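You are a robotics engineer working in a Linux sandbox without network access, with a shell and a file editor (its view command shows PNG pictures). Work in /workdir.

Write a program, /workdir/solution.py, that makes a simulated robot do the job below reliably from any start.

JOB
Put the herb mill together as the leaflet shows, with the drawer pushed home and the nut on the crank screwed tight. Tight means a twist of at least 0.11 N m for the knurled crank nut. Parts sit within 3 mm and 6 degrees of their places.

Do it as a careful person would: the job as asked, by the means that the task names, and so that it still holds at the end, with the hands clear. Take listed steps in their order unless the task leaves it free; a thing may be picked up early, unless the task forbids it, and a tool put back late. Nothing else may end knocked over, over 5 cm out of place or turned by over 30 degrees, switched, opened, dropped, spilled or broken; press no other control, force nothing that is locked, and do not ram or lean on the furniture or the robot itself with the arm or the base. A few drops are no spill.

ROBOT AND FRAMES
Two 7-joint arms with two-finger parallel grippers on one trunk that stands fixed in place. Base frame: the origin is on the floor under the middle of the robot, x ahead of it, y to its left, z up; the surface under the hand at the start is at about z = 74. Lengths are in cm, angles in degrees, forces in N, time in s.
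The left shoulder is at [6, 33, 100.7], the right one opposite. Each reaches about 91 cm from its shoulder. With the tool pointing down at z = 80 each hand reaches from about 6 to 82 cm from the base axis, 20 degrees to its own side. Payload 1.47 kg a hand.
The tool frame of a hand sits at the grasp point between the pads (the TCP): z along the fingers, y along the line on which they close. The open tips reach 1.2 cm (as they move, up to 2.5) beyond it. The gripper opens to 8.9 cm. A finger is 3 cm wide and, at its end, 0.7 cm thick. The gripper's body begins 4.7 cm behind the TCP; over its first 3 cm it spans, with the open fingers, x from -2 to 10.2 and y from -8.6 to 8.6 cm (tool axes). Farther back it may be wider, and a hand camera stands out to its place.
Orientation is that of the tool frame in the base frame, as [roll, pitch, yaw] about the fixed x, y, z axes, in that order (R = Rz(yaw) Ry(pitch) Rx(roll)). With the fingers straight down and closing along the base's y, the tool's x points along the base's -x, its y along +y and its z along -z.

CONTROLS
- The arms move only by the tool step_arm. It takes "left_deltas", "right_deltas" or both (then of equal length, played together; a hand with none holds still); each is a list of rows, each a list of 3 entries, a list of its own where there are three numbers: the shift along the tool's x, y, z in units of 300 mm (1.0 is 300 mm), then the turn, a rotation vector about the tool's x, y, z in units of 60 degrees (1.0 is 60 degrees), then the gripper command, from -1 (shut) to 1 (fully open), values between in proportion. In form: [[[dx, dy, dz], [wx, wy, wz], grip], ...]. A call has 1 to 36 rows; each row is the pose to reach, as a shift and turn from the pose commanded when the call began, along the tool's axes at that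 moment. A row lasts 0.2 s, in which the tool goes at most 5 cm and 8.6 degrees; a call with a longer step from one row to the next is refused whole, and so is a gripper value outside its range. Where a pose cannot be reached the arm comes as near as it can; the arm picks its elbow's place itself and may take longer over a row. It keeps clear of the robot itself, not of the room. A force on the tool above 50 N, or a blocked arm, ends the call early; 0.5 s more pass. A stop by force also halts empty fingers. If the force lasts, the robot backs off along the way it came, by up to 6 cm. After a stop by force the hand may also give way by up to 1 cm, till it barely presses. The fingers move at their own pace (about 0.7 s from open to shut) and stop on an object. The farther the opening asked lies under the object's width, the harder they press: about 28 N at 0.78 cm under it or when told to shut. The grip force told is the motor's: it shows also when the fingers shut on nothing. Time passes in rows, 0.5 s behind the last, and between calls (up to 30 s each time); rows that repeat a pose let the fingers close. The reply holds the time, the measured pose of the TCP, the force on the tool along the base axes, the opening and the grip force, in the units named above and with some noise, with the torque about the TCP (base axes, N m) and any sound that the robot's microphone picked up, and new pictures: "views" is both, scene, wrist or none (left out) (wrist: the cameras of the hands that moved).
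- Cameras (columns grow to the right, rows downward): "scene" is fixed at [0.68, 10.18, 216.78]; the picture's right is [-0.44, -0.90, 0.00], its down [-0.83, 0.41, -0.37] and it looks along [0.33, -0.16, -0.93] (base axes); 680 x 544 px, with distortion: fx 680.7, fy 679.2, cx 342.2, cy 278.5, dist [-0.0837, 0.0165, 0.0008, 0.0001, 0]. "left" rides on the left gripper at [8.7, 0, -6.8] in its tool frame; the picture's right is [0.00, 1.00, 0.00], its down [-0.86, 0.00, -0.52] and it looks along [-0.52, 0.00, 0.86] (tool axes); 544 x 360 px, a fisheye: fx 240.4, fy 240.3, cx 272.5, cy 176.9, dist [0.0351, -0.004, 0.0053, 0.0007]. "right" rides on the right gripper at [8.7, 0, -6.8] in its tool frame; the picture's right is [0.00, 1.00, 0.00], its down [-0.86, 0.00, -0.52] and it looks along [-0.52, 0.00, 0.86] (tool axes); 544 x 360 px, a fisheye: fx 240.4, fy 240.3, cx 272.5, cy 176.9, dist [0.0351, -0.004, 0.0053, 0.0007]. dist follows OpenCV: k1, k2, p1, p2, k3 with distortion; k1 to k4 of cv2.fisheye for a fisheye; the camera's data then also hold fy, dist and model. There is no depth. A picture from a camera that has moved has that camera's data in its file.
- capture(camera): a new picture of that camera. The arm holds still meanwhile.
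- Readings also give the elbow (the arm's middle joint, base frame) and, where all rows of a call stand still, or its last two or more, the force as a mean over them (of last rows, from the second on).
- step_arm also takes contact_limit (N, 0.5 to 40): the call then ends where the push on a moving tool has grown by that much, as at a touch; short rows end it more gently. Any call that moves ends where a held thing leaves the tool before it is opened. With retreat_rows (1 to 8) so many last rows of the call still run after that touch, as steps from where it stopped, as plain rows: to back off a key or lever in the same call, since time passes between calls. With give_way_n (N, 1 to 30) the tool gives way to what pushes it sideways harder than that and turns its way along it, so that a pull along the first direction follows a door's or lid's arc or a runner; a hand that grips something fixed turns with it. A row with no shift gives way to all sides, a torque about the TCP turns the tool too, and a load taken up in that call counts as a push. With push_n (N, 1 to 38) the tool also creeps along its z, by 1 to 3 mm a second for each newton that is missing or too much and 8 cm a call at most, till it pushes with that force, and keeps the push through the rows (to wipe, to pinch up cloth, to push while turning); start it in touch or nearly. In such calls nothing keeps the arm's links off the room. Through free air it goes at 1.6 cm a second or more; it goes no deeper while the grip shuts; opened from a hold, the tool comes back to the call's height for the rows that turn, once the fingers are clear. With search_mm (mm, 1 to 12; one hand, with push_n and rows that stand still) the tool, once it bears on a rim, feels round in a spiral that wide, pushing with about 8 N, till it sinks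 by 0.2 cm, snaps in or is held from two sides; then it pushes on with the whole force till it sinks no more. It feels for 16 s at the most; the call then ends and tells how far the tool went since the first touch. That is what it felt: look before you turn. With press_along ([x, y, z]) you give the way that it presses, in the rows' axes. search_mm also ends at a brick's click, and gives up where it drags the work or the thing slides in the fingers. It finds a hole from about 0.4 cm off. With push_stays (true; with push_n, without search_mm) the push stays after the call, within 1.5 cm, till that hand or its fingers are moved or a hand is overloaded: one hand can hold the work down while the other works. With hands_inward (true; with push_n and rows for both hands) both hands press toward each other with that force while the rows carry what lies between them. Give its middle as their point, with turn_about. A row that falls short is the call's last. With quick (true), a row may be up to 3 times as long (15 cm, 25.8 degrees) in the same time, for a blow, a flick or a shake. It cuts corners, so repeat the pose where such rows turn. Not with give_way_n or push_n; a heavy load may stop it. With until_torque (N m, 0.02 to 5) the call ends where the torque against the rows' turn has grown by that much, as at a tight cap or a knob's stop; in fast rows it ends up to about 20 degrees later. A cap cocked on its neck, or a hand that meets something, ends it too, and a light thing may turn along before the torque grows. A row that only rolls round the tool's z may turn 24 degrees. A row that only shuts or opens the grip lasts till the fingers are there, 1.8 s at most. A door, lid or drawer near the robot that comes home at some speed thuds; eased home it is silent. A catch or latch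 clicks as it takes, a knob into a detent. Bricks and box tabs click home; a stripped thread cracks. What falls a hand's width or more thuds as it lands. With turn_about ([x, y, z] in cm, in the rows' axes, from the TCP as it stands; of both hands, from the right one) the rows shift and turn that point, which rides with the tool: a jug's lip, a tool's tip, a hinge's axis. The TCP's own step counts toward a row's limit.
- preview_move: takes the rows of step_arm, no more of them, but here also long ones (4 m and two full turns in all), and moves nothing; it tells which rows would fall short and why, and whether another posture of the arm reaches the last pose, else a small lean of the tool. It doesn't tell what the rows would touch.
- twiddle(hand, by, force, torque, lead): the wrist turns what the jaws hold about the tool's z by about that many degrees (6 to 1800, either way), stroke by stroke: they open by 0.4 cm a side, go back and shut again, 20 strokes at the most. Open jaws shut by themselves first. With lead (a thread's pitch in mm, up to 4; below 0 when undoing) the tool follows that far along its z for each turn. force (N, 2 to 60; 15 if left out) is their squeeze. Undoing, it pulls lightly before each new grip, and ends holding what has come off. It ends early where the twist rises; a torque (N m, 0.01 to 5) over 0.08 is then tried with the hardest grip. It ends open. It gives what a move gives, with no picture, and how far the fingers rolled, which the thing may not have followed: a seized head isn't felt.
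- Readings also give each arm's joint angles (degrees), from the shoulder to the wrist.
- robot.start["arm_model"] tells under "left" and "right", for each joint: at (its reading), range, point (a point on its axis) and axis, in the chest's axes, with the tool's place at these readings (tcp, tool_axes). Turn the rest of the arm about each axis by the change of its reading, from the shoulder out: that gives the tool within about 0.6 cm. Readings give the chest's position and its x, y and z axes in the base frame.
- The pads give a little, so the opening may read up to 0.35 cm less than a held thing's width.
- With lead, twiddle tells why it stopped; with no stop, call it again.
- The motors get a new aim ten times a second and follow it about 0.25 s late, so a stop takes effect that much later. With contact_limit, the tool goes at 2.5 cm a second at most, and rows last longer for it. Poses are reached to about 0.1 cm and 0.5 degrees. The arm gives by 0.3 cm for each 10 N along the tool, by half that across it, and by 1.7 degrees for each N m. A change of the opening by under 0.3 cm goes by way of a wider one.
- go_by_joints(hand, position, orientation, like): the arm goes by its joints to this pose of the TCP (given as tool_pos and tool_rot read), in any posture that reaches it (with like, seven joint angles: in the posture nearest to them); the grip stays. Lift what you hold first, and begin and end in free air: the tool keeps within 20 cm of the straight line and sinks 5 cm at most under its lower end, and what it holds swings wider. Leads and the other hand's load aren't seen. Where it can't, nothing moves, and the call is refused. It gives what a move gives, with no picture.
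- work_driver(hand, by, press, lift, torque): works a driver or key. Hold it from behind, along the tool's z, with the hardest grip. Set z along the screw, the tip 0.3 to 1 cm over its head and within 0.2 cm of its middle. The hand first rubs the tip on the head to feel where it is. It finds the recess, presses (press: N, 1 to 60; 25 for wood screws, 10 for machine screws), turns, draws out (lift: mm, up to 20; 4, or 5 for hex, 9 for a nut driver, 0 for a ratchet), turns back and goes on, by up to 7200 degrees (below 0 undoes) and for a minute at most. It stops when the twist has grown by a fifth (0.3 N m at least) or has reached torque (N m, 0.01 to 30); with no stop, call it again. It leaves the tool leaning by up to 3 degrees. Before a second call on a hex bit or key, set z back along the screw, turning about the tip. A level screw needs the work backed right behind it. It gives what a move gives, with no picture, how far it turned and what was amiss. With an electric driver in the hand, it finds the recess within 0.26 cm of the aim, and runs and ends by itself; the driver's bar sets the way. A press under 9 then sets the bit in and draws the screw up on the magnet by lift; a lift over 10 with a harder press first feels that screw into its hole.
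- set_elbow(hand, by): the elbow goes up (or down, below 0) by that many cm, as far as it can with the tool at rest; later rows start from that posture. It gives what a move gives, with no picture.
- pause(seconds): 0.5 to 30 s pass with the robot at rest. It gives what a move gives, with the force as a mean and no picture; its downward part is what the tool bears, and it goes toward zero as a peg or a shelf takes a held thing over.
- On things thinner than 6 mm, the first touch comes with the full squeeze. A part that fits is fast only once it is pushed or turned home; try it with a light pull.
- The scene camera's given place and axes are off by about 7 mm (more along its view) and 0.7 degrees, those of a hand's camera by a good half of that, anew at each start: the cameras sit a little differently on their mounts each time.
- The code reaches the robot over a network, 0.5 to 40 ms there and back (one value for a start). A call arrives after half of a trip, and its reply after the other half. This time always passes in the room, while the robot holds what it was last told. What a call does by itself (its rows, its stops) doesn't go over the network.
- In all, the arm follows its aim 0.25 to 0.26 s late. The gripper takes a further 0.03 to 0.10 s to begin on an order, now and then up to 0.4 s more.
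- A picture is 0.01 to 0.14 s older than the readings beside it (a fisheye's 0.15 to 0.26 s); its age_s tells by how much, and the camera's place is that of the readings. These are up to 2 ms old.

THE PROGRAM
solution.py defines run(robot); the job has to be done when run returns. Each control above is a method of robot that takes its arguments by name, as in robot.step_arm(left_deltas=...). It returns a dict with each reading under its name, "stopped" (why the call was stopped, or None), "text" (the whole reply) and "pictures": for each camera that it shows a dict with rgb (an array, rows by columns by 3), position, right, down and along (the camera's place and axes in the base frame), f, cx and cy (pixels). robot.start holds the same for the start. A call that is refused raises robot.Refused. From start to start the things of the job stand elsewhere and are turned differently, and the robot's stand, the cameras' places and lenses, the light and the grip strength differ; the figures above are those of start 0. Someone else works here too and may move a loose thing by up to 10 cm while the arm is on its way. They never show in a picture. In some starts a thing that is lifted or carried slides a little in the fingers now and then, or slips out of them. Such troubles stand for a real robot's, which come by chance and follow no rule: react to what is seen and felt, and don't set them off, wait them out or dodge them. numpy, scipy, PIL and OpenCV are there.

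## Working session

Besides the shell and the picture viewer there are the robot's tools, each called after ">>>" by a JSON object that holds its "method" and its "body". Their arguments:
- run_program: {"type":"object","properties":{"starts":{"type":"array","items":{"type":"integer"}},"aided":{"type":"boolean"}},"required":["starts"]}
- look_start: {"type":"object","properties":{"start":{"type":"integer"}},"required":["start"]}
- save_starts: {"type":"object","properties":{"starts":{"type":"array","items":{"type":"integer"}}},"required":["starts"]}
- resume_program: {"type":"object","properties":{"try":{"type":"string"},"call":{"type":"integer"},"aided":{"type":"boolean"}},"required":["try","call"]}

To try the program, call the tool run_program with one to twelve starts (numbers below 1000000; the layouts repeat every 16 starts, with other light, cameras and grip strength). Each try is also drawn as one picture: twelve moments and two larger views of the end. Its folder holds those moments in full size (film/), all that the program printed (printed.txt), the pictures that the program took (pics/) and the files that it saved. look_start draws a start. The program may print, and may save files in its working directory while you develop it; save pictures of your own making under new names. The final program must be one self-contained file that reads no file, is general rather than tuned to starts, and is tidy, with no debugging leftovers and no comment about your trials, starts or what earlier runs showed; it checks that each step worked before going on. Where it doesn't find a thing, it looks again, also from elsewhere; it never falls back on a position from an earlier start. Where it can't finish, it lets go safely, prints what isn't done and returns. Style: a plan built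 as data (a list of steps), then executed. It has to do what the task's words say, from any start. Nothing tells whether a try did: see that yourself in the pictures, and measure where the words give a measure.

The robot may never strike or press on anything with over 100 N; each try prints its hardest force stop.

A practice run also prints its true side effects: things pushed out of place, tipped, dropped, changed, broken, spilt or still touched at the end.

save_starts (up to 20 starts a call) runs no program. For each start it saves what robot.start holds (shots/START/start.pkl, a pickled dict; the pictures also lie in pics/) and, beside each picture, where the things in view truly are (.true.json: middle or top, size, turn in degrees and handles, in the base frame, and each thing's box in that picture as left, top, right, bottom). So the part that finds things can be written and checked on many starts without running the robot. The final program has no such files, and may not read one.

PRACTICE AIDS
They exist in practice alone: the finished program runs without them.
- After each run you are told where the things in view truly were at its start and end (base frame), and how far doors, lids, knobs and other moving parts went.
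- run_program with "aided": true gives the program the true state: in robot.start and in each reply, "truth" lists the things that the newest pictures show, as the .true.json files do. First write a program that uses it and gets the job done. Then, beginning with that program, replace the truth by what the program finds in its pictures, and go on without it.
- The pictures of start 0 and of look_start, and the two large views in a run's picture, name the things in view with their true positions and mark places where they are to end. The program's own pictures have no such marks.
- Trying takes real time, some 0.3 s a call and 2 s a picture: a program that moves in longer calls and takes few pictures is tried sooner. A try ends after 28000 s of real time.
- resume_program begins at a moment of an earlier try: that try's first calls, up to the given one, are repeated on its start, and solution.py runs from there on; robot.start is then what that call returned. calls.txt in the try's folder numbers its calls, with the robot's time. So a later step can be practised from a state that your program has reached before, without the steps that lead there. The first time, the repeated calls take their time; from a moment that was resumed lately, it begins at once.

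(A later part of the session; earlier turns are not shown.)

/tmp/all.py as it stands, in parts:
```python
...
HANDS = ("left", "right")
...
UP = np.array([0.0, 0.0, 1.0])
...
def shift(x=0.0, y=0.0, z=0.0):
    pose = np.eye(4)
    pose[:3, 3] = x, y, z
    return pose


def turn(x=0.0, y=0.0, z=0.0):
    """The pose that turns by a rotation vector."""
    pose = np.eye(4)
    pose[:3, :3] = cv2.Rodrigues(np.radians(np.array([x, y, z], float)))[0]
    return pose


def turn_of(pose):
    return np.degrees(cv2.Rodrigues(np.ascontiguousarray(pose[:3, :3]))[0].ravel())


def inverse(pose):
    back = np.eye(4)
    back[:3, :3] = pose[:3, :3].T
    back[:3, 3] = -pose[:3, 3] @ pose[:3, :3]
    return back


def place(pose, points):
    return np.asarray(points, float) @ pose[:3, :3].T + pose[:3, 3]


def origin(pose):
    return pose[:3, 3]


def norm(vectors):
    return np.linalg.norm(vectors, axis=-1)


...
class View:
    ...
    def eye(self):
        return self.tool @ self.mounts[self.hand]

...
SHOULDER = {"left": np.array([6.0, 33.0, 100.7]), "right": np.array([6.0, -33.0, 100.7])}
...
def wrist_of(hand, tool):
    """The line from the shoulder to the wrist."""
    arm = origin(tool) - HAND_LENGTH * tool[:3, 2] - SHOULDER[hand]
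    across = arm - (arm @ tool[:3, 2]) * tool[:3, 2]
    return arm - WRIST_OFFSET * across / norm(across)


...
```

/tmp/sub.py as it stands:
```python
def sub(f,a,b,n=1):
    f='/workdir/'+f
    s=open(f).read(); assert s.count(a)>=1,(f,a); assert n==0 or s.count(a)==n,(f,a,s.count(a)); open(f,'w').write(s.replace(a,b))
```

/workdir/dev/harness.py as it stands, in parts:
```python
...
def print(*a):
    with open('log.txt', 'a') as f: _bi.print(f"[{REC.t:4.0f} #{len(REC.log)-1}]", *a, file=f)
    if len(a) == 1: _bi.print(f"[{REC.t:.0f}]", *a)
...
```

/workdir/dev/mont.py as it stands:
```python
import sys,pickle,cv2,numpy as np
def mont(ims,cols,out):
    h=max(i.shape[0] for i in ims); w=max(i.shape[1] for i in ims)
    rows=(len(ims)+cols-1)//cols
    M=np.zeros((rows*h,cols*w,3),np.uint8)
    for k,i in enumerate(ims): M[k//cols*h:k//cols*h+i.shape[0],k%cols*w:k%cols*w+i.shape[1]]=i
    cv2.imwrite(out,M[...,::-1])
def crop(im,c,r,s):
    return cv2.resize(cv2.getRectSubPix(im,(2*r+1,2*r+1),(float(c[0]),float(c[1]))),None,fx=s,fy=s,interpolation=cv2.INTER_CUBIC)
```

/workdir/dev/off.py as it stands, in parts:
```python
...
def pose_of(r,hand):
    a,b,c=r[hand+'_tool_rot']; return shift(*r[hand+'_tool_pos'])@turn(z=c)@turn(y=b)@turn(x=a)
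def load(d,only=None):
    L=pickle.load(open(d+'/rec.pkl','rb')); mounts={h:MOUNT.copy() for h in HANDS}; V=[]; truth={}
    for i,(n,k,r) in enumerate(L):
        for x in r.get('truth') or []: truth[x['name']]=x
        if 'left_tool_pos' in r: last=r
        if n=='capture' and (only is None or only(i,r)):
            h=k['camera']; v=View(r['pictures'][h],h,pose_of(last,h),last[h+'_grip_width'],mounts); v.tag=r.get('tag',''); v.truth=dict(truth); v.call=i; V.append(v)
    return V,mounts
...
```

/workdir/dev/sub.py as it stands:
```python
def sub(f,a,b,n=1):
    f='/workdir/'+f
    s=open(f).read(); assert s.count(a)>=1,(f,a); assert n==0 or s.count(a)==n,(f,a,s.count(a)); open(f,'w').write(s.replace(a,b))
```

View /workdir/runs/015_start0/film.png

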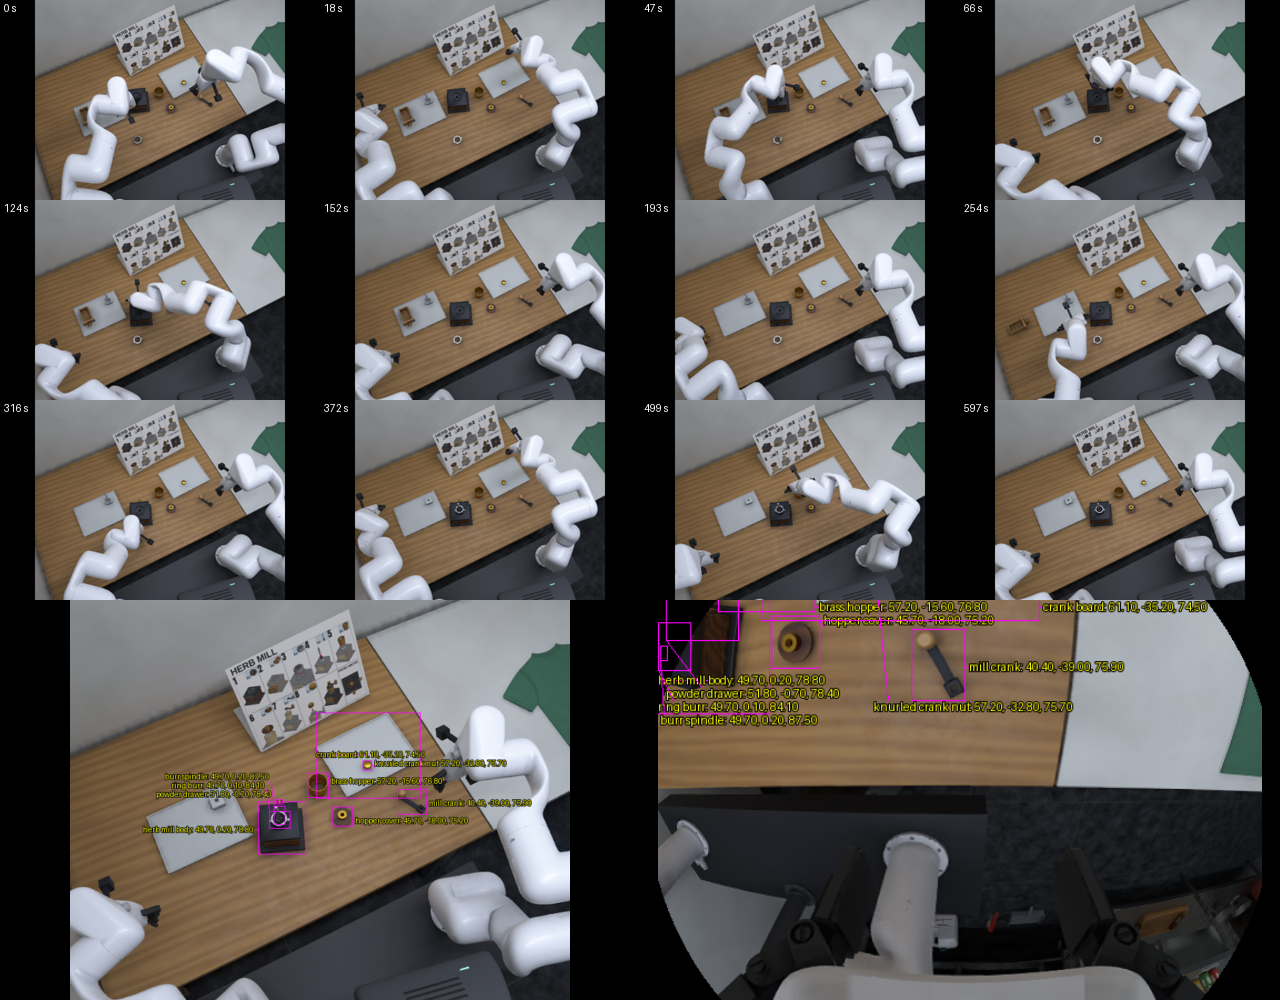

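```bash
cd /workdir/dev && cat > elb.py <<'E'
from off import *
def swivel(r,h):
    T=pose_of(r,h); w=wrist_of(h,T); e=np.array(r[h+'_elbow'])-SHOULDER[h]; n=np.cross(UP,w); n/=norm(n); return e@n
for d in sorted(glob.glob(f'/workdir/runs/{sys.argv[1]}*')):
    L=pickle.load(open(d+'/rec.pkl','rb')); print(d[-8:], 'max left elbow y',max(r['left_elbow'][1] for n,k,r in L[1:] if 'left_elbow' in r))
    prev={h:None for h in HANDS}
    for i,(n,k,r) in enumerate(L):
        if 'left_elbow' not in r: continue
        for h in HANDS:
            s=swivel(r,h)
            if prev[h] is not None and abs(s-prev[h])>float(sys.argv[2]) and i<int(sys.argv[3]): print('  ',i,h[0],n[:4],r.get('tag'),np.round(r[h+'_tool_pos']),f'side {prev[h]:.0f}->{s:.0f}',np.round(r[h+'_joint angles']),np.round(r[h+'_elbow']))
            prev[h]=s
E
python3 elb.py 015 4.5 400
```

```text
5_start0 max left elbow y 54.76
   2 r step survey/park [ 33. -42. 104.] side -20->-9 [ 11. -42. -21. 138. -14.  83.  -3.] [-10. -38. 126.]
   6 r step survey/tour [ 64. -42.  98.] side -10->3 [ 32.   7. -42. 121.  22.  24. -26.] [ 14. -32. 129.]
   12 l step survey/tour [ 44.  15. 101.] side 1->-4 [ 18. -29.  12. 148. -16.  35.  41.] [ -4.  35. 129.]
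   12 r step survey/tour [ 44. -15. 101.] side 3->-7 [ 60. -32. -26. 146. -45.  45.  62.] [  2. -44. 128.]
   15 r step study_body/look/park [ 33. -42. 104.] side -7->-23 [ 48. -60. -40. 136. -34.  95.  21.] [ -7. -53. 119.]
   16 r go_b study_body/look/park [ 33. -42. 104.] side -23->-0 [-17. -38.  -1. 138.  -1.  80. -18.] [ -8. -29. 127.]
   17 l step survey/study_body/look [59.  1. 92.] side -4->2 [19. 29. 16. 88. -8. 59. 87.] [ 23.  26. 124.]
   23 l step study_body/look/park [ 33.  42. 104.] side 8->-8 [-42. -41.  17. 138.  11.  82. -31.] [ -4.  21. 126.]
   30 r step find_mouth/look/park [ 33. -42. 104.] side 1->-11 [ 15. -43. -24. 138. -16.  83.  -0.] [ -9. -40. 125.]
   34 r step slide_drawer_in/make_room/draw_body [65. -4. 89.] side -11->0 [ 34.  30.  -5.  95. -24.  41.  66.] [ 22. -22. 123.]
   40 r step study_body/look/park [ 33. -42. 104.] side 0->-14 [ 25. -47. -30. 137. -21.  86.   5.] [ -9. -43. 124.]
   41 l step draw_body/study_body/look [48.  3. 92.] side -8->-15 [-69. -34.  95. 119.  44.  56.  51.] [  5.  15. 125.]
   43 l step draw_body/study_body/look [46.  2. 92.] side -15->-6 [-41. -13.  80. 136.  29.  23. -21.] [  5.  25. 129.]
   47 l step study_body/look/park [ 33.  42. 104.] side -5->19 [-142.   53.  143.  136.  -29.   91.   14.] [ -9.  49. 122.]
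   48 l go_b study_body/look/park [ 33.  42. 104.] side 19->1 [-17. -38.  -1. 138.  -1.  80. -18.] [ -7.  29. 127.]
   49 r step draw_body/study_body/look [45.  1. 92.] side -14->2 [ 74.   6. -33. 122.   4.  43. -85.] [ 11. -27. 129.]
   55 r step glance/look/park [ 33. -42. 104.] side 2->-22 [ 47. -59. -40. 136. -34.  95.  20.] [ -7. -52. 119.]
   56 r go_b glance/look/park [ 33. -42. 104.] side -22->-0 [-18. -39.  -1. 138.  -1.  80. -18.] [ -8. -29. 127.]
   86 l step recover/survey/tour [ 44.  15. 101.] side 1->-6 [ 12. -30.  17. 148. -11.  34.  37.] [ -5.  34. 129.]
   89 r step glance/look/park [ 33. -42. 104.] side 3->-11 [ 16. -44. -24. 138. -16.  83.  -0.] [-10. -39. 125.]
   90 l step fetch/glance/look [63. 46. 91.] side -6->-1 [ -3.  11. -10. 123.   5.  21.  -4.] [ 16.  35. 128.]
   164 l step recover/survey/park [ 33.  42. 104.] side -1->11 [ 15. -43. -24. 138. -16.  83.  -1.] [ -9.  39. 125.]
   168 l step recover/survey/tour [64. 42. 98.] side 11->-3 [ 38.   8. -48. 121.  24.  25. -27.] [ 14.  32. 129.]
   168 r step recover/survey/tour [ 64. -42.  98.] side -12->3 [ 38.   7. -48. 121.  23.  25. -27.] [ 14. -32. 129.]
   174 l step recover/survey/tour [ 44.  15. 101.] side -4->9 [ 68. -33. -33. 144. -50.  49.  65.] [  4.  46. 128.]
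   174 r step recover/survey/tour [ 44. -15. 101.] side 4->-9 [ 69. -34. -33. 145. -51.  49.  66.] [  4. -46. 127.]
   177 l step recover/survey/park [ 34.  38. 104.] side 9->24 [ 55. -62. -40. 138. -36.  93.  28.] [ -5.  55. 118.]
   181 l go_b recover/survey/park [ 33.  42. 104.] side 24->0 [-17. -39.  -1. 138.  -1.  80. -18.] [ -8.  29. 127.]
   182 r step recover/survey/park [ 33. -42. 104.] side -9->-24 [ 53. -64. -42. 135. -38.  98.  25.] [ -6. -55. 117.]
   183 r go_b recover/survey/park [ 33. -42. 104.] side -24->-1 [-17. -39.  -1. 138.  -1.  80. -18.] [ -7. -29. 127.]
   196 l step recover/survey/park [ 33.  42. 104.] side -3->11 [ 16. -44. -24. 138. -17.  83.  -0.] [-10.  40. 125.]
   197 r step recover/survey/park [ 33. -42. 104.] side 3->-12 [ 15. -44. -23. 138. -16.  83.  -0.] [-10. -40. 125.]
   198 l step recover/survey/tour [ 38.  28. 104.] side 11->1 [ 18. -58.  -5. 160. -15.  48.  21.] [-14.  40. 121.]
   198 r step recover/survey/tour [ 38. -28. 104.] side -12->-2 [ 18. -57.  -5. 159. -15.  48.  22.] [-14. -40. 121.]
   201 l step recover/survey/tour [54. 50. 98.] side 1->7 [ 34. -16. -56. 137.  -2.  23. -22.] [  4.  39. 130.]
   201 r step recover/survey/tour [ 54. -50.  98.] side -2->-7 [ 33. -15. -54. 136.  -1.  24. -22.] [  4. -39. 130.]
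   204 l step recover/survey/tour [54. 28. 96.] side 7->2 [ 23. -14. -18. 145. -21.  18.  23.] [  5.  35. 130.]
   204 r step recover/survey/tour [ 54. -28.  96.] side -7->-2 [ 23. -13. -18. 144. -20.  18.  22.] [  5. -35. 131.]
   207 l step recover/survey/tour [74. 28. 96.] side 2->-3 [ 22.  24. -19. 100.  11.  26.  -2.] [ 22.  28. 125.]
   207 r step recover/survey/tour [ 74. -28.  96.] side -2->3 [ 21.  25. -18. 100.  10.  26.  -1.] [ 22. -28. 125.]
   213 l step recover/survey/park [ 33.  42. 104.] side 1->18 [ 35. -51. -35. 137. -27.  89.  11.] [ -9.  47. 122.]
   214 l go_b recover/survey/park [ 33.  42. 104.] side 18->0 [-17. -39.  -1. 138.  -1.  80. -18.] [ -8.  29. 127.]
   215 r step recover/survey/park [ 33. -42. 104.] side -1->-18 [ 34. -51. -35. 137. -26.  89.  11.] [ -9. -47. 122.]
   216 r go_b recover/survey/park [ 33. -42. 104.] side -18->-0 [-17. -39.  -1. 138.  -0.  80. -18.] [ -8. -29. 127.]
   229 l step recover/survey/park [ 33.  42. 104.] side -3->11 [ 15. -44. -24. 138. -16.  83.  -0.] [-10.  39. 125.]
   230 r step recover/survey/park [ 33. -42. 104.] side 3->-11 [ 15. -44. -24. 138. -16.  83.  -1.] [ -9. -40. 125.]
   231 l step recover/survey/tour [ 38.  28. 104.] side 11->2 [ 18. -57.  -5. 159. -16.  48.  22.] [-14.  40. 121.]
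   231 r step recover/survey/tour [ 38. -28. 104.] side -11->-1 [ 18. -57.  -5. 159. -15.  48.  21.] [-14. -40. 121.]
   234 l step recover/survey/tour [54. 50. 98.] side 2->7 [ 36. -16. -57. 137.  -4.  24. -20.] [  4.  40. 129.]
   234 r step recover/survey/tour [ 54. -50.  98.] side -1->-7 [ 35. -16. -56. 136.  -4.  24. -20.] [  4. -40. 130.]
   237 l step recover/survey/tour [54. 28. 96.] side 7->2 [ 25. -13. -20. 144. -21.  18.  23.] [  5.  35. 130.]
   237 r step recover/survey/tour [ 54. -28.  96.] side -7->-2 [ 24. -13. -19. 144. -22.  18.  23.] [  5. -36. 131.]
   240 l step recover/survey/tour [74. 28. 96.] side 2->-3 [ 20.  24. -17. 100.   9.  26.  -1.] [ 22.  29. 125.]
   240 r step recover/survey/tour [ 74. -28.  96.] side -2->3 [ 21.  24. -19. 101.  10.  26.  -1.] [ 22. -29. 125.]
   246 l step clear_hands/park [ 33.  42. 104.] side 1->18 [ 35. -52. -35. 137. -27.  89.  12.] [ -9.  47. 122.]
   247 l go_b clear_hands/park [ 33.  42. 104.] side 18->0 [-18. -39.  -1. 138.  -0.  80. -18.] [ -7.  29. 127.]
   248 r step clear_hands/park [ 33. -42. 104.] side -1->-18 [ 34. -51. -35. 137. -26.  89.  11.] [ -9. -47. 122.]
   249 r go_b clear_hands/park [ 33. -42. 104.] side -18->-0 [-17. -39.  -1. 138.  -0.  80. -18.] [ -7. -29. 127.]
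_start12 max left elbow y 43.14
   2 r step survey/park [ 33. -42. 104.] side -18->-13 [ 23. -46. -29. 138. -20.  85.   4.] [-10. -42. 124.]
   6 l step survey/tour [64. 42. 98.] side 4->-1 [  1.   5. -11. 121.  14.  24. -20.] [ 14.  34. 130.]
   6 r step survey/tour [ 64. -42.  98.] side -15->5 [ 53.  12. -64. 120.  33.  27. -34.] [ 15. -29. 129.]
   9 r step survey/tour [ 64. -15.  98.] side 5->10 [ 84.  23. -69. 116.  23.  28.   4.] [ 12. -20. 127.]
   12 r step survey/tour [ 44. -15. 101.] side 10->18 [ 156.   45. -130.  146.   32.   39.    4.] [ -9. -22. 124.]
   15 r step study_body/look/park [ 33. -42. 104.] side 18->10 [ 132.   42. -159.  138.   14.   82.  -34.] [ -3. -20. 126.]
   16 r go_b study_body/look/park [ 33. -42. 104.] side 10->-0 [-17. -39.  -1. 139.  -1.  80. -18.] [ -8. -29. 127.]
   30 r step study_body/find_mouth/look [ 31. -10.  93.] side -1->4 [ 31. -35.  13. 159.  12.  41.  -9.] [ -5. -38. 128.]
   32 r step glance/look/park [ 33. -42. 104.] side 4->-6 [ -1. -40. -13. 138.  -8.  81. -10.] [ -9. -34. 126.]
   50 l step push_drawer_home [33. -8. 85.] side 3->9 [  3.  23.  57. 121. -26.  49. -72.] [ 20.  28. 126.]
   55 l step push_drawer_home/look [35. -3. 89.] side 8->-5 [ -1. -10.  56. 147.  25.  15. -18.] [  4.  29. 130.]
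   57 l step fetch/glance/look [72. 14. 90.] side -5->6 [ -9.  32.  28. 101. -31.  23.  21.] [ 25.  33. 123.]
   72 l step fetch/glance/look [53. 48. 90.] side 4->-1 [-45.  -3.  27. 142.   4.  16.  -3.] [ 10.  33. 130.]
   74 l step mount/fetch/pick [55. 49. 82.] side -1->5 [-43.  22.  26. 116. -14.  44.   7.] [ 19.  42. 126.]
   93 l step fetch/glance/look [60. 19. 96.] side 6->0 [-30.   0.  44. 130.  -1.  20.   1.] [ 11.  32. 130.]
   95 l step mount/fetch/pick [63. 18. 91.] side 0->7 [-17.  32.  40.  91. -22.  66.  13.] [ 25.  35. 124.]
   111 l step recover/survey/park [ 33.  42. 104.] side 7->-8 [-44. -41.  18. 138.  12.  82. -32.] [ -4.  21. 126.]
   115 l step recover/survey/tour [64. 42. 97.] side -6->1 [-42.   6.  32. 122.   6.  22. -15.] [ 13.  36. 129.]
   115 r step recover/survey/tour [ 64. -42.  98.] side -7->2 [ 15.   5. -24. 122.  18.  24. -24.] [ 14. -33. 130.]
   121 l step recover/survey/tour [ 44.  15. 101.] side 4->-10 [ -3. -33.  32. 148.   5.  33.  25.] [ -6.  30. 128.]
   124 l step glance/look/park [ 33.  42. 104.] side -10->3 [ -8. -40.  -8. 139.  -5.  80. -13.] [ -9.  32. 126.]
   127 r step mount/fetch/pick [45. -1. 97.] side -4->1 [ 65.   6. -27. 111.   4.  62.   2.] [ 12. -27. 130.]
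   144 r step fetch/glance/look [ 39. -17.  92.] side 1->-7 [ 46. -34. -24. 163. -28.  26.  20.] [ -1. -44. 128.]
   146 r step mount/fetch/pick [ 41. -16.  84.] side -7->-1 [ 57.  -4. -32. 144.  -3.  40.  13.] [  9. -33. 130.]
   163 r step fetch/glance/look [ 65. -50.  90.] side 2->7 [ 22.  22. -40. 115.  30.  25. -21.] [ 21. -30. 126.]
   174 r step mount/present [ 45.  -0. 100.] side 8->1 [ 54.   6. -15. 105.   2.  69. -23.] [ 12. -27. 129.]
   201 r step fetch/glance/look [ 43. -29.  91.] side 2->-6 [ 28. -31. -26. 163. -31.  23.  22.] [ -3. -40. 128.]
   203 r step mount/fetch/pick [ 49. -28.  82.] side -6->3 [ 42.   9. -36. 135.   9.  37.  -0.] [ 15. -29. 129.]
   273 r step start_nut/present [45. -0. 99.] side 6->-0 [ 40.   7.  -0. 104.   0.  69. -58.] [ 13. -27. 129.]
   287 r step tighten_nut/park [ 33. -42. 104.] side -3->-14 [ 22. -46. -28. 137. -20.  86.   4.] [-10. -42. 124.]
   290 r step tighten_nut/reach_for_nut [ 45.  -0. 101.] side -14->1 [ 59.   6. -21. 102.   2.  72. -60.] [ 12. -27. 129.]
   351 r step turn_crank/find_crank/look [ 42.  -3. 100.] side 1->-6 [ 68. -23. -28. 142. -22.  29.  16.] [  6. -41. 129.]
   353 r step turn_crank/reach_for_nut [ 45.  -0. 101.] side -6->2 [ 78.   8. -40. 103.   6.  72. -62.] [ 11. -26. 129.]
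   362 r step turn_crank/find_crank/look [ 42.  -3. 100.] side 5->-15 [101. -36. -56. 139. -52.  41.  37.] [ 13. -47. 126.]
   373 r step inspect/look [ 47.   1. 102.] side -15->-9 [ 153.  -22. -102.  100.  -24.   71.   17.] [ 19. -34. 127.]
   375 r step inspect/look/park [ 33. -42. 104.] side -9->-25 [ 57. -66. -43. 134. -39. 101.  27.] [ -5. -56. 116.]
   376 r go_b inspect/look/park [ 33. -42. 104.] side -25->-0 [-17. -38.  -1. 138.  -0.  80. -18.] [ -7. -29. 127.]
5_start3 max left elbow y 41.71
   6 r step survey/tour [ 64. -42.  98.] side -11->3 [ 36.   7. -46. 122.  23.  24. -27.] [ 14. -32. 129.]
   12 r step survey/tour [ 44. -15. 101.] side 4->-8 [ 65. -33. -30. 145. -48.  47.  64.] [  3. -45. 128.]
   15 r step study_body/look/park [ 33. -42. 104.] side -8->-24 [ 52. -62. -42. 135. -36.  98.  24.] [ -6. -54. 118.]
   16 r go_b study_body/look/park [ 33. -42. 104.] side -24->-0 [-18. -38.  -1. 138.  -0.  80. -18.] [ -7. -29. 127.]
   23 l step study_body/look/park [ 33.  42. 104.] side 6->-3 [-29. -39.   7. 139.   5.  80. -24.] [ -6.  25. 127.]
   46 r step glance/look/park [ 33. -42. 104.] side -2->-8 [  7. -41. -18. 137. -12.  82.  -5.] [ -9. -36. 126.]
   47 l step fetch/glance/look [64. 31. 92.] side -3->2 [-21.  10.  23. 127. -11.  14.   8.] [ 16.  35. 129.]
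   80 l step fetch/glance/look [42. 10. 90.] side 2->-6 [ -1. -18.  37. 153.  28.  19. -20.] [  1.  30. 130.]
   83 r step mount/fetch/pick [44.  8. 82.] side -8->-1 [ 41.  28.   7. 104.  -4.  49. -33.] [ 19. -21. 124.]
   100 r step glance/look/park [ 33. -42. 104.] side 1->-12 [ 19. -44. -26. 137. -18.  84.   1.] [-10. -41. 125.]
   123 r step recover/survey/tour [ 64. -42.  98.] side -13->4 [ 46.   9. -56. 121.  28.  26. -31.] [ 15. -31. 129.]
   129 r step recover/survey/tour [ 44. -15. 101.] side 6->-13 [ 79. -38. -41. 144. -56.  55.  69.] [  6. -48. 126.]
   132 l step glance/look/park [ 33.  42. 104.] side -3->13 [ 20. -44. -26. 137. -18.  85.   2.] [-10.  41. 125.]
   153 r step glance/look/park [ 33. -42. 104.] side -10->-24 [ 51. -62. -41. 135. -36.  98.  24.] [ -6. -54. 118.]
   154 r go_b glance/look/park [ 33. -42. 104.] side -24->-0 [-17. -39.  -1. 138.  -0.  80. -18.] [ -8. -29. 127.]
   155 l step fetch/glance/look [33. 11. 92.] side 13->2 [ 46. -31.  -8. 158.  -7.  39.   5.] [ -1.  41. 128.]
   176 l step glance/look/park [ 33.  42. 104.] side -2->13 [ 22. -45. -28. 137. -19.  85.   3.] [ -9.  42. 125.]
   197 l step fetch/glance/look [69.  5. 93.] side 13->-4 [ 41.  29. -20.  97.  20.  26. -13.] [ 21.  22. 124.]
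   211 l step glance/look/park [ 33.  42. 104.] side -1->12 [ 18. -44. -26. 138. -17.  84.   0.] [ -9.  40. 125.]
   212 r step fetch/glance/look [38. -8. 91.] side -0->5 [ 14. -22.  28. 156.  26.  20. -19.] [ -1. -32. 130.]
   214 r step mount/fetch/pick [ 38. -10.  82.] side 5->-1 [  6.   2.  30. 143.  -2.  35. -23.] [ 12. -30. 130.]
   231 r step fetch/glance/look [ 49. -15.  90.] side -4->2 [  0.  -8.  24. 148.   9.  15.  -6.] [  7. -31. 130.]
   256 l step tighten_nut [53. 18. 96.] side 12->-2 [ 30.   7. -37. 131.  84.  74.  46.] [ 14.  32. 129.]
   321 l step find_crank/look/park [ 33.  42. 104.] side -3->12 [ 17. -44. -26. 138. -17.  83.   0.] [-10.  40. 125.]
   347 r step inspect/look/park [ 33. -42. 104.] side 0->-10 [ 11. -42. -21. 138. -14.  82.  -3.] [ -9. -38. 126.]
   348 l step inspect/look [ 61.  -3. 102.] side 12->-1 [38. 34. -8. 63.  4. 78. -3.] [ 23.  21. 122.]
   350 l step clear_hands/park [ 33.  42. 104.] side -1->12 [ 18. -44. -26. 138. -18.  83.   0.] [-10.  41. 125.]
5_start8 max left elbow y 55.38
   1 l step survey/park [ 33.  42. 104.] side 13->8 [  7. -41. -18. 138. -12.  82.  -6.] [ -9.  36. 126.]
   6 l step survey/tour [64. 42. 97.] side 9->-2 [ 24.   6. -33. 122.  19.  24. -24.] [ 14.  33. 129.]
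   12 l step survey/tour [ 44.  15. 101.] side -2->5 [ 53. -30. -20. 146. -41.  42.  59.] [  1.  42. 129.]
   15 r step study_body/look/park [ 33. -42. 104.] side 3->-11 [ 15. -43. -24. 138. -16.  83.  -1.] [ -9. -39. 126.]
   18 l step survey/study_body/look [40. 12. 92.] side 2->7 [ 61. -26. -32. 156. -31.  24.  22.] [  4.  42. 129.]
   22 l step study_body/look/park [ 33.  42. 104.] side 7->18 [ 33. -51. -34. 137. -26.  89.  10.] [ -9.  46. 122.]
   23 l go_b study_body/look/park [ 33.  42. 104.] side 18->-0 [-17. -39.  -1. 138.  -1.  80. -18.] [ -8.  28. 127.]
   24 r step survey/study_body/look [40. 11. 92.] side -11->1 [ 59.  16.  -7. 106.   2.  53. -84.] [ 13. -22. 128.]
   30 r step find_mouth/look/park [ 33. -42. 104.] side 3->-22 [ 47. -59. -40. 136. -34.  95.  20.] [ -7. -52. 119.]
   31 r go_b find_mouth/look/park [ 33. -42. 104.] side -22->-0 [-17. -39.  -1. 139.  -0.  80. -18.] [ -8. -29. 127.]
   32 l step study_body/find_mouth/look [28. 16. 92.] side 1->-9 [ 11. -45.  25. 160.  21.  59. -18.] [-11.  34. 125.]
   34 l step fetch/glance/look [60. 49. 92.] side -9->1 [-28.   7.  12. 130.  -4.  13.   3.] [ 14.  36. 130.]
   49 l step glance/look/park [ 33.  42. 104.] side 5->-2 [-25. -39.   5. 138.   3.  81. -22.] [ -7.  27. 127.]
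   50 r step fetch/glance/look [31. -6. 91.] side -0->9 [ 19. -32.  32. 159.  30.  32. -22.] [ -6. -34. 128.]
   70 r step push_drawer_home [29. 16. 85.] side 11->5 [ -88.  -24.  150.  110.   16.   50. -104.] [  8. -17. 125.]
   77 r step glance/look/park [ 33. -42. 104.] side 3->-24 [-128.   64.  139.  135.  -37.   99.   25.] [ -6. -54. 117.]
   78 r go_b glance/look/park [ 33. -42. 104.] side -24->-0 [-17. -39.  -1. 138.  -1.  80. -18.] [ -7. -29. 127.]
   90 l step mount/present [42. 10. 89.] side 6->-0 [-12.  -2.  44. 132.   1.  50. -66.] [  9.  30. 130.]
   106 l step mount/present [43. 10. 96.] side 5->-3 [-14.  -9.  44. 126.   7.  62.   4.] [  6.  29. 130.]
   117 l step fetch/glance/look [63.  7. 92.] side -2->5 [ -7.  19.  32. 116. -27.  18.  20.] [ 20.  32. 127.]
   128 l step mount/present [42. 10. 92.] side 6->-3 [-14.  -7.  45. 130.   6.  55. -24.] [  7.  29. 130.]
   161 r step fetch/glance/look [ 39. -12.  91.] side -5->5 [ 13. -25.  24. 159.  24.  21. -17.] [ -2. -33. 129.]
   163 r step fetch/pick/park [ 33. -42. 104.] side 5->-1 [-16. -38.  -2. 138.  -1.  80. -17.] [ -8. -29. 127.]
   164 l step mount/fetch/pick [43. -7. 81.] side -4->9 [  9.  33.  43. 109. -30.  50. -52.] [ 25.  27. 123.]
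   172 l step mount/present [43. 10. 99.] side 10->-3 [ -8.  -9.  38. 122.   6.  66.   7.] [  6.  29. 130.]
   227 r step tighten_nut/park [ 33. -42. 104.] side 1->-9 [ 11. -42. -21. 138. -14.  83.  -3.] [-10. -38. 126.]
   230 r step tighten_nut/reach_for_nut [ 43.  10. 101.] side -9->-0 [ 47.  19.   3.  85.  -1.  76. -57.] [ 16. -22. 127.]
   319 r step inspect/look [ 44.  12. 102.] side -2->3 [ 72.  21. -27.  85.  10.  71.  -6.] [ 13. -20. 126.]
   321 r step inspect/look/park [ 33. -42. 104.] side 3->-19 [ 39. -53. -38. 136. -29.  90.  14.] [ -8. -49. 122.]
   322 r go_b inspect/look/park [ 33. -42. 104.] side -19->-0 [-18. -39.  -1. 138.  -0.  80. -18.] [ -8. -29. 127.]
   335 l step recover/survey/tour [ 44.  15. 101.] side 1->-4 [ 18. -30.  12. 148. -17.  35.  41.] [ -4.  35. 129.]
   338 l step inspect/look/park [ 33.  42. 104.] side -4->10 [ 12. -42. -21. 137. -14.  83.  -2.] [ -9.  38. 125.]
   339 r step inspect/look [ 44.  12. 102.] side 4->-2 [34. 19. 19. 86. -7. 71.  4.] [ 17. -24. 127.]
   342 l step inspect/look [ 45.   9. 102.] side 10->0 [ 34.  -8.  -2. 118.  -1.  66.   0.] [  7.  32. 130.]
   344 l step recover/survey/park [ 33.  42. 104.] side 0->10 [ 13. -43. -22. 138. -15.  83.  -2.] [ -9.  39. 126.]
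   348 l step recover/survey/tour [64. 42. 98.] side 10->-2 [ 32.   7. -42. 121.  21.  25. -25.] [ 14.  32. 129.]
   348 r step recover/survey/tour [ 64. -42.  98.] side -8->1 [ 18.   5. -28. 122.  18.  24. -23.] [ 14. -33. 129.]
   354 l step recover/survey/tour [ 44.  15. 101.] side -3->7 [ 61. -32. -27. 145. -46.  46.  62.] [  2.  44. 128.]
   357 l step inspect/look/park [ 33.  42. 104.] side 7->23 [ 49. -60. -40. 135. -35.  96.  22.] [ -7.  53. 119.]
   358 l go_b inspect/look/park [ 33.  42. 104.] side 23->0 [-17. -39.  -1. 138.  -0.  80. -18.] [ -7.  29. 127.]
   361 r step inspect/look/park [ 33. -42. 104.] side 1->-15 [ 27. -48. -32. 137. -23.  86.   6.] [ -9. -44. 124.]
   362 r go_b inspect/look/park [ 33. -42. 104.] side -15->-0 [-17. -39.  -1. 138.  -0.  80. -18.] [ -8. -29. 127.]
   378 l step inspect/look/park [ 33.  42. 104.] side -3->11 [ 15. -43. -24. 138. -16.  82.  -1.] [ -9.  39. 125.]
   379 r step inspect/look [ 44.  12. 102.] side 3->-2 [35. 20. 18. 85. -7. 72.  4.] [ 17. -23. 126.]
   381 r step inspect/look/park [ 33. -42. 104.] side -2->-7 [  3. -41. -15. 138. -10.  82.  -7.] [ -9. -35. 126.]
   382 l step inspect/look [ 45.   9. 102.] side 11->-0 [ 37.  -9.  -5. 119.  -1.  65.   1.] [  6.  33. 131.]
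   384 l step recover/survey/park [ 33.  42. 104.] side -0->11 [ 15. -44. -23. 138. -16.  83.  -1.] [-10.  39. 125.]
   388 l step recover/survey/tour [64. 42. 98.] side 12->-3 [ 38.   7. -49. 122.  23.  25. -27.] [ 14.  31. 129.]
   388 r step recover/survey/tour [ 64. -42.  98.] side -8->2 [ 18.   6. -28. 122.  17.  24. -23.] [ 14. -33. 129.]
   394 l step recover/survey/tour [ 44.  15. 101.] side -4->10 [ 70. -34. -34. 144. -51.  49.  66.] [  5.  46. 128.]
   397 l step inspect/look/park [ 33.  42. 104.] side 10->25 [ 54. -64. -42. 135. -38. 100.  26.] [ -6.  55. 117.]
   398 l go_b inspect/look/park [ 33.  42. 104.] side 25->0 [-17. -39.  -1. 138.  -0.  80. -18.] [ -8.  29. 127.]
```

```bash
cd /workdir/dev && cat kin.py; cat > ik.py <<'E'
from off import *
st=pickle.load(open('/workdir/shots/0/start.pkl','rb')); AM=st['arm_model']
class Arm:
    def __init__(s,h):
        m=AM[h]; s.h=h; J=m['joints'] if 'joints' in m else None
        s.at=np.array([j['at'] for j in J]); s.p=np.array([j['point'] for j in J],float); s.a=np.array([j['axis'] for j in J],float); s.a/=norm(s.a)[:,None]
        s.T0=np.eye(4); s.T0[:3,3]=m['tcp']; A=np.array(m['tool_axes']).T; u,_,v=np.linalg.svd(A); s.T0[:3,:3]=u@v; s.C=shift(0,0,100.7)
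    def fk(s,q):
        T=s.C.copy(); P=[];A=[]
        for p,a,d in zip(s.p,s.a,q-s.at):
            P.append(place(T,p)); A.append(T[:3,:3]@a); T=T@shift(*p)@turn(*a*d)@shift(*-p)
        return T@s.T0,np.array(P),np.array(A)
    def ik(s,q,G,W=np.ones(7),k=0):
        q=np.array(q,float)
        for it in range(6):
            T,P,A=s.fk(q); e=np.r_[(origin(G)-origin(T))/100,np.radians(turn_of(G@inverse(T)))]
            if norm(e)<2e-4: break
            J=np.vstack([np.cross(A,(origin(T)-P)/100).T,A.T])*W
            q+=np.degrees(W*(J.T@np.linalg.solve(J@J.T+1e-5*np.eye(6),e)))
        return q
ARM={h:Arm(h) for h in HANDS}
if __name__=='__main__':
    L=pickle.load(open('/workdir/runs/015_start0/rec.pkl','rb')); last=L[0][2]
    for i,(n,k,r) in enumerate(L[:180]):
        if n=='step_arm':
            for h in HANDS:
                if h+'_deltas' in k and len(k[h+'_deltas'])>8 and 'contact_limit' not in k:
                    q=np.array(last[h+'_joint angles']); B=ARM[h].fk(q)[0]
                    for a,b,g in k[h+'_deltas']: q=ARM[h].ik(q,B@shift(*np.array(a)*30)@turn(*np.array(b)*60))
                    print(i,h,np.round(last[h+'_joint angles']),np.round(r[h+'_joint angles']),np.round(q-r[h+'_joint angles']),np.round(ARM[h].fk(q)[1][3]-r[h+'_elbow']))
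        if 'left_elbow' in r: last=r
E
python3 ik.py | head -40
```

```text
import numpy as np
from scipy.spatial.transform import Rotation as Rot
class Kin:
    def __init__(s,m,chest=(0,0,100.7)):
        s.at=np.array(m['at']); s.rng=np.array(m['range']); s.pt=np.array(m['point'])+chest
        s.ax=np.array(m['axis']); s.ax/=np.linalg.norm(s.ax,axis=1,keepdims=True)
        s.tcp=np.array(m['tcp'])+chest; s.R=np.array(m['tool_axes']).T
    def fk(s,q):
        R=np.eye(3); t=np.zeros(3); P=[];A=[]
        for i in range(7):
            P.append(R@s.pt[i]+t); A.append(R@s.ax[i])
            Q=Rot.from_rotvec(s.ax[i]*np.radians(q[i]-s.at[i])).as_matrix()
            t=R@(s.pt[i]-Q@s.pt[i])+t; R=R@Q
        return R@s.tcp+t,R@s.R,np.array(P),np.array(A)Traceback (most recent call last):
  File "/workdir/dev/ik.py", line 21, in <module>
    ARM={h:Arm(h) for h in HANDS}
           ~~~^^^
  File "/workdir/dev/ik.py", line 6, in __init__
    s.at=np.array([j['at'] for j in J]); s.p=np.array([j['point'] for j in J],float); s.a=np.array([j['axis'] for j in J],float); s.a/=norm(s.a)[:,None]
                                    ^
TypeError: 'NoneType' object is not iterable
```

```bash
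cd /workdir/dev && python3 - <<'E'
from sub import sub
sub('dev/ik.py',"s.at=np.array([j['at'] for j in J]); s.p=np.array([j['point'] for j in J],float); s.a=np.array([j['axis'] for j in J],float)","s.at=np.array(m['at']); s.p=np.array(m['point'],float); s.a=np.array(m['axis'],float)")
E
python3 ik.py | head -40; python3 -c "
from ik import *
print(AM['left'])"
```

```text
1 left [  28.   -2.    5.  107.    0.   74. -147.] [-21. -39.   2. 139.   1.  80. -19.] [-0.  0. -0. -0.  0.  0. -0.] [ 0. -0.  0.]
2 right [  75.  -50.  -38.  121.  -29.  101. -138.] [ 11. -42. -21. 138. -14.  83.  -3.] [ 0.  0. -0. -0. -0. -0.  0.] [ 0. -0.  0.]
3 left [-21. -39.   2. 139.   1.  80. -19.] [-14. -37.  -2. 155.  13.  34. -24.] [-1. -0.  1.  0.  0. -0. -0.] [ 0. -0. -0.]
3 right [ 11. -42. -21. 138. -14.  83.  -3.] [ 11. -42. -27. 154. -18.  34.  -2.] [ 1. -0. -0. -0. -1.  0.  1.] [-0. -0.  0.]
6 left [-14. -37.  -2. 155.  13.  34. -24.] [-10.   5.   1. 122.  12.  24. -19.] [-1.  0.  1.  0.  0. -0. -0.] [-0. -0.  0.]
6 right [ 11. -42. -27. 154. -18.  34.  -2.] [ 32.   7. -42. 121.  22.  24. -26.] [ 2.  0. -3. -0.  1.  0. -1.] [0. 0. 0.]
9 left [-10.   5.   1. 122.  12.  24. -19.] [ 11.   9.   8. 115. -23.  28.  37.] [-0. -0.  1.  0. -0.  0.  0.] [0. 0. 0.]
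9 right [ 32.   7. -42. 121.  22.  24. -26.] [ 57.  11. -40. 116.  -7.  26.  25.] [-1.  0.  1. -0. -0. -0.  0.] [ 0. -0.  0.]
12 left [ 11.   9.   8. 115. -23.  28.  37.] [ 18. -29.  12. 148. -16.  35.  41.] [-0.  0.  0. -1. -0.  0.  0.] [ 0. -0. -0.]
12 right [ 57.  11. -40. 116.  -7.  26.  25.] [ 60. -32. -26. 146. -45.  45.  62.] [ 3. -0. -2. -1. -1.  1.  1.] [ 0. -0. -0.]
15 right [ 60. -32. -26. 146. -45.  45.  62.] [ 48. -60. -40. 136. -34.  95.  21.] [-0. -0. -0.  0.  0.  0. -0.] [-0.  0. -0.]
17 left [ 18. -29.  12. 148. -16.  35.  41.] [19. 29. 16. 88. -8. 59. 87.] [-1. -0.  1.  0. -0. -0.  1.] [-0.  0.  0.]
19 left [19. 29. 16. 88. -8. 59. 87.] [  3.  16.  32. 117. -19.  25.  13.] [ 1. -0. -1. -0.  2. -0. -2.] [ 0. -0. -0.]
21 left [  3.  16.  32. 117. -19.  25.  13.] [  3.  35.  44.  88. -27.  63. -66.] [-0.  0.  1.  0. -1.  0.  0.] [ 0. -0. -0.]
23 left [  3.  35.  44.  88. -27.  63. -66.] [-42. -41.  17. 138.  11.  82. -31.] [-0. -0.  0.  0.  0. -0.  0.] [ 0. -0.  0.]
24 right [-17. -39.  -1. 138.  -1.  80. -18.] [ 17.  24.  20.  95. -10.  57. -76.] [-1.  0.  1. -0. -0.  0. -0.] [ 0. -0. -0.]
26 right [ 17.  24.  20.  95. -10.  57. -76.] [ 22.  10.   8. 122.  -3.  23.   2.] [ 0. -0. -0.  0. -0. -0.  1.] [ 0.  0. -0.]
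28 right [ 22.  10.   8. 122.  -3.  23.   2.] [31. 23. -3. 95.  2. 57. 81.] [ 0.  0. -0.  0.  0.  0. -0.] [ 0. -0.  0.]
30 right [31. 23. -3. 95.  2. 57. 81.] [ 15. -43. -24. 138. -16.  83.  -0.] [ 1. -0.  0. -0. -0.  1.  0.] [-0. -0. -0.]
31 left [-42. -41.  17. 138.  11.  82. -31.] [-20. -27.  60. 147.  48.  29. -35.] [ 1. -0. -0.  0.  0. -0. -0.] [0. 0. 0.]
33 left [-20. -27.  60. 147.  48.  29. -35.] [-42. -41.  17. 138.  11.  82. -31.] [-0.  0.  0. -1. -0.  0.  0.] [0. 0. 0.]
34 right [ 15. -43. -24. 138. -16.  83.  -0.] [ 34.  30.  -5.  95. -24.  41.  66.] [-1.  0.  0. -0.  0.  0. -0.] [ 0. -0. -0.]
36 right [ 35.  35.  -6.  96. -25.  36.  69.] [ 45.  21.  -9. 116. -34.  33.  84.] [-0.  1.  1.  0.  1. -0. -1.] [ 0.  0. -0.]
40 right [ 42.  19.  -6. 112. -28.  39.  76.] [ 25. -47. -30. 137. -21.  86.   5.] [-0. -0.  0.  1.  0. -0.  0.] [-0. -0. -0.]
41 left [-42. -41.  17. 138.  11.  82. -31.] [-69. -34.  95. 119.  44.  56.  51.] [ 1.  1.  0.  1. -2. -1.  1.] [-0.  1.  0.]
43 left [-69. -34.  95. 119.  44.  56.  51.] [-41. -13.  80. 136.  29.  23. -21.] [-1. -0.  1.  0.  1. -0. -1.] [ 0. -0. -0.]
45 left [-41. -13.  80. 136.  29.  23. -21.] [-76. -12. 115. 122.  15.  44. -92.] [-2.  0.  2. -0. -1.  0.  1.] [0. 0. 0.]
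47 left [-76. -12. 115. 122.  15.  44. -92.] [-142.   53.  143.  136.  -29.   91.   14.] [ 2.  1. -1. -0. -1.  1.  1.] [ 0.  1. -1.]
49 right [ 25. -47. -30. 137. -21.  86.   5.] [ 74.   6. -33. 122.   4.  43. -85.] [ 5.  0. -5. -0.  1.  1. -1.] [-0.  0.  0.]
51 right [ 74.   6. -33. 122.   4.  43. -85.] [ 70.  -3. -32. 138.  -4.  20.   3.] [ 4. -0. -4.  0. -1. -1.  1.] [ 0. -0.  0.]
53 right [ 70.  -3. -32. 138.  -4.  20.   3.] [ 65.   6. -31. 122.   5.  43.  78.] [ 3.  0. -3. -0.  1.  0. -1.] [ 0. -0.  0.]
55 right [ 65.   6. -31. 122.   5.  43.  78.] [ 47. -59. -40. 136. -34.  95.  20.] [-1.  1.  1. -0.  1. -0. -1.] [-0.  1.  1.]
57 left [-17. -38.  -1. 138.  -1.  80. -18.] [ -9.   2.  13. 132.  -1.  20.   1.] [-1.  0.  1. -0. -1.  0.  1.] [ 0. -0. -0.]
59 left [ -9.   2.  13. 132.  -1.  20.   1.] [ -6.  24.  11. 109.  -6.  48.   8.] [-1.  0.  0. -0.  0.  0.  0.] [ 0. -0. -0.]
68 left [ -6.  29.  10. 110.  -7.  41.   8.] [ -6.  23. -10. 118.   6.  39.  70.] [-1. -0.  1. -0. -0.  0.  1.] [ 0. -0. -0.]
72 left [ -8.  19.  -8. 117.   4.  44.  72.] [-12.  -4.  -6. 141.  -0.  18.   0.] [-1.  0.  1.  0. -0. -1.  0.] [-0. -0.  0.]
74 left [-12.  -4.  -6. 141.  -0.  18.   0.] [ -17.   20.    2.  116.   -0.   44. -105.] [ 1. -0. -1.  0.  0.  0. -1.] [-0.  0.  0.]
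76 left [ -17.   20.    2.  116.   -0.   44. -105.] [-26. -39.   6. 138.   3.  80. -22.] [ 1. -0. -1.  0. -0. -0.  1.] [-0.  0. -0.]
77 left [-26. -39.   6. 138.   3.  80. -22.] [-18. -37.   2. 154.  17.  34. -28.] [-0. -0.  0. -0.  1.  0. -1.] [-0. -0.  0.]
77 right [-17. -39.  -1. 139.  -1.  80. -18.] [-11. -37.  -5. 155.  10.  33. -23.] [-0. -0.  1.  0.  0. -0.  0.] [ 0. -0.  0.]
{'at': [27.91, -1.56, 4.7, 107.24, 0.13, 74.32, -147.39], 'range': [[-175.0, 175.0], [-116.0, 118.0], [-175.0, 175.0], [-3.0, 181.0], [-175.0, 175.0], [-95.0, 178.0], [-175.0, 175.0]], 'point': [[6.0, 33.0, 0.0], [6.0, 33.0, 0.0], [5.3, 33.37, 29.29], [9.72, 30.54, 29.43], [39.26, 11.64, 27.63], [39.26, 11.64, 27.63], [45.66, 7.55, 17.93]], 'axis': [[0.0, 0.0, -1.0], [0.4682, 0.8836, 0.0], [0.024, -0.0127, -0.9996], [0.539, 0.8423, 0.0022], [-0.8113, 0.5184, 0.2703], [0.5385, 0.8426, 0.0001], [0.0, -0.0001, 1.0]], 'slides': [False, False, False, False, False, False, False], 'tcp': [45.66, 7.55, 2.95], 'tool_axes': [[-1.0, -0.0004, 0.0], [-0.0004, 1.0, 0.0001], [0.0, 0.0001, -1.0]]}Exception ignored on flushing sys.stdout:
BrokenPipeError: [Errno 32] Broken pipe
```

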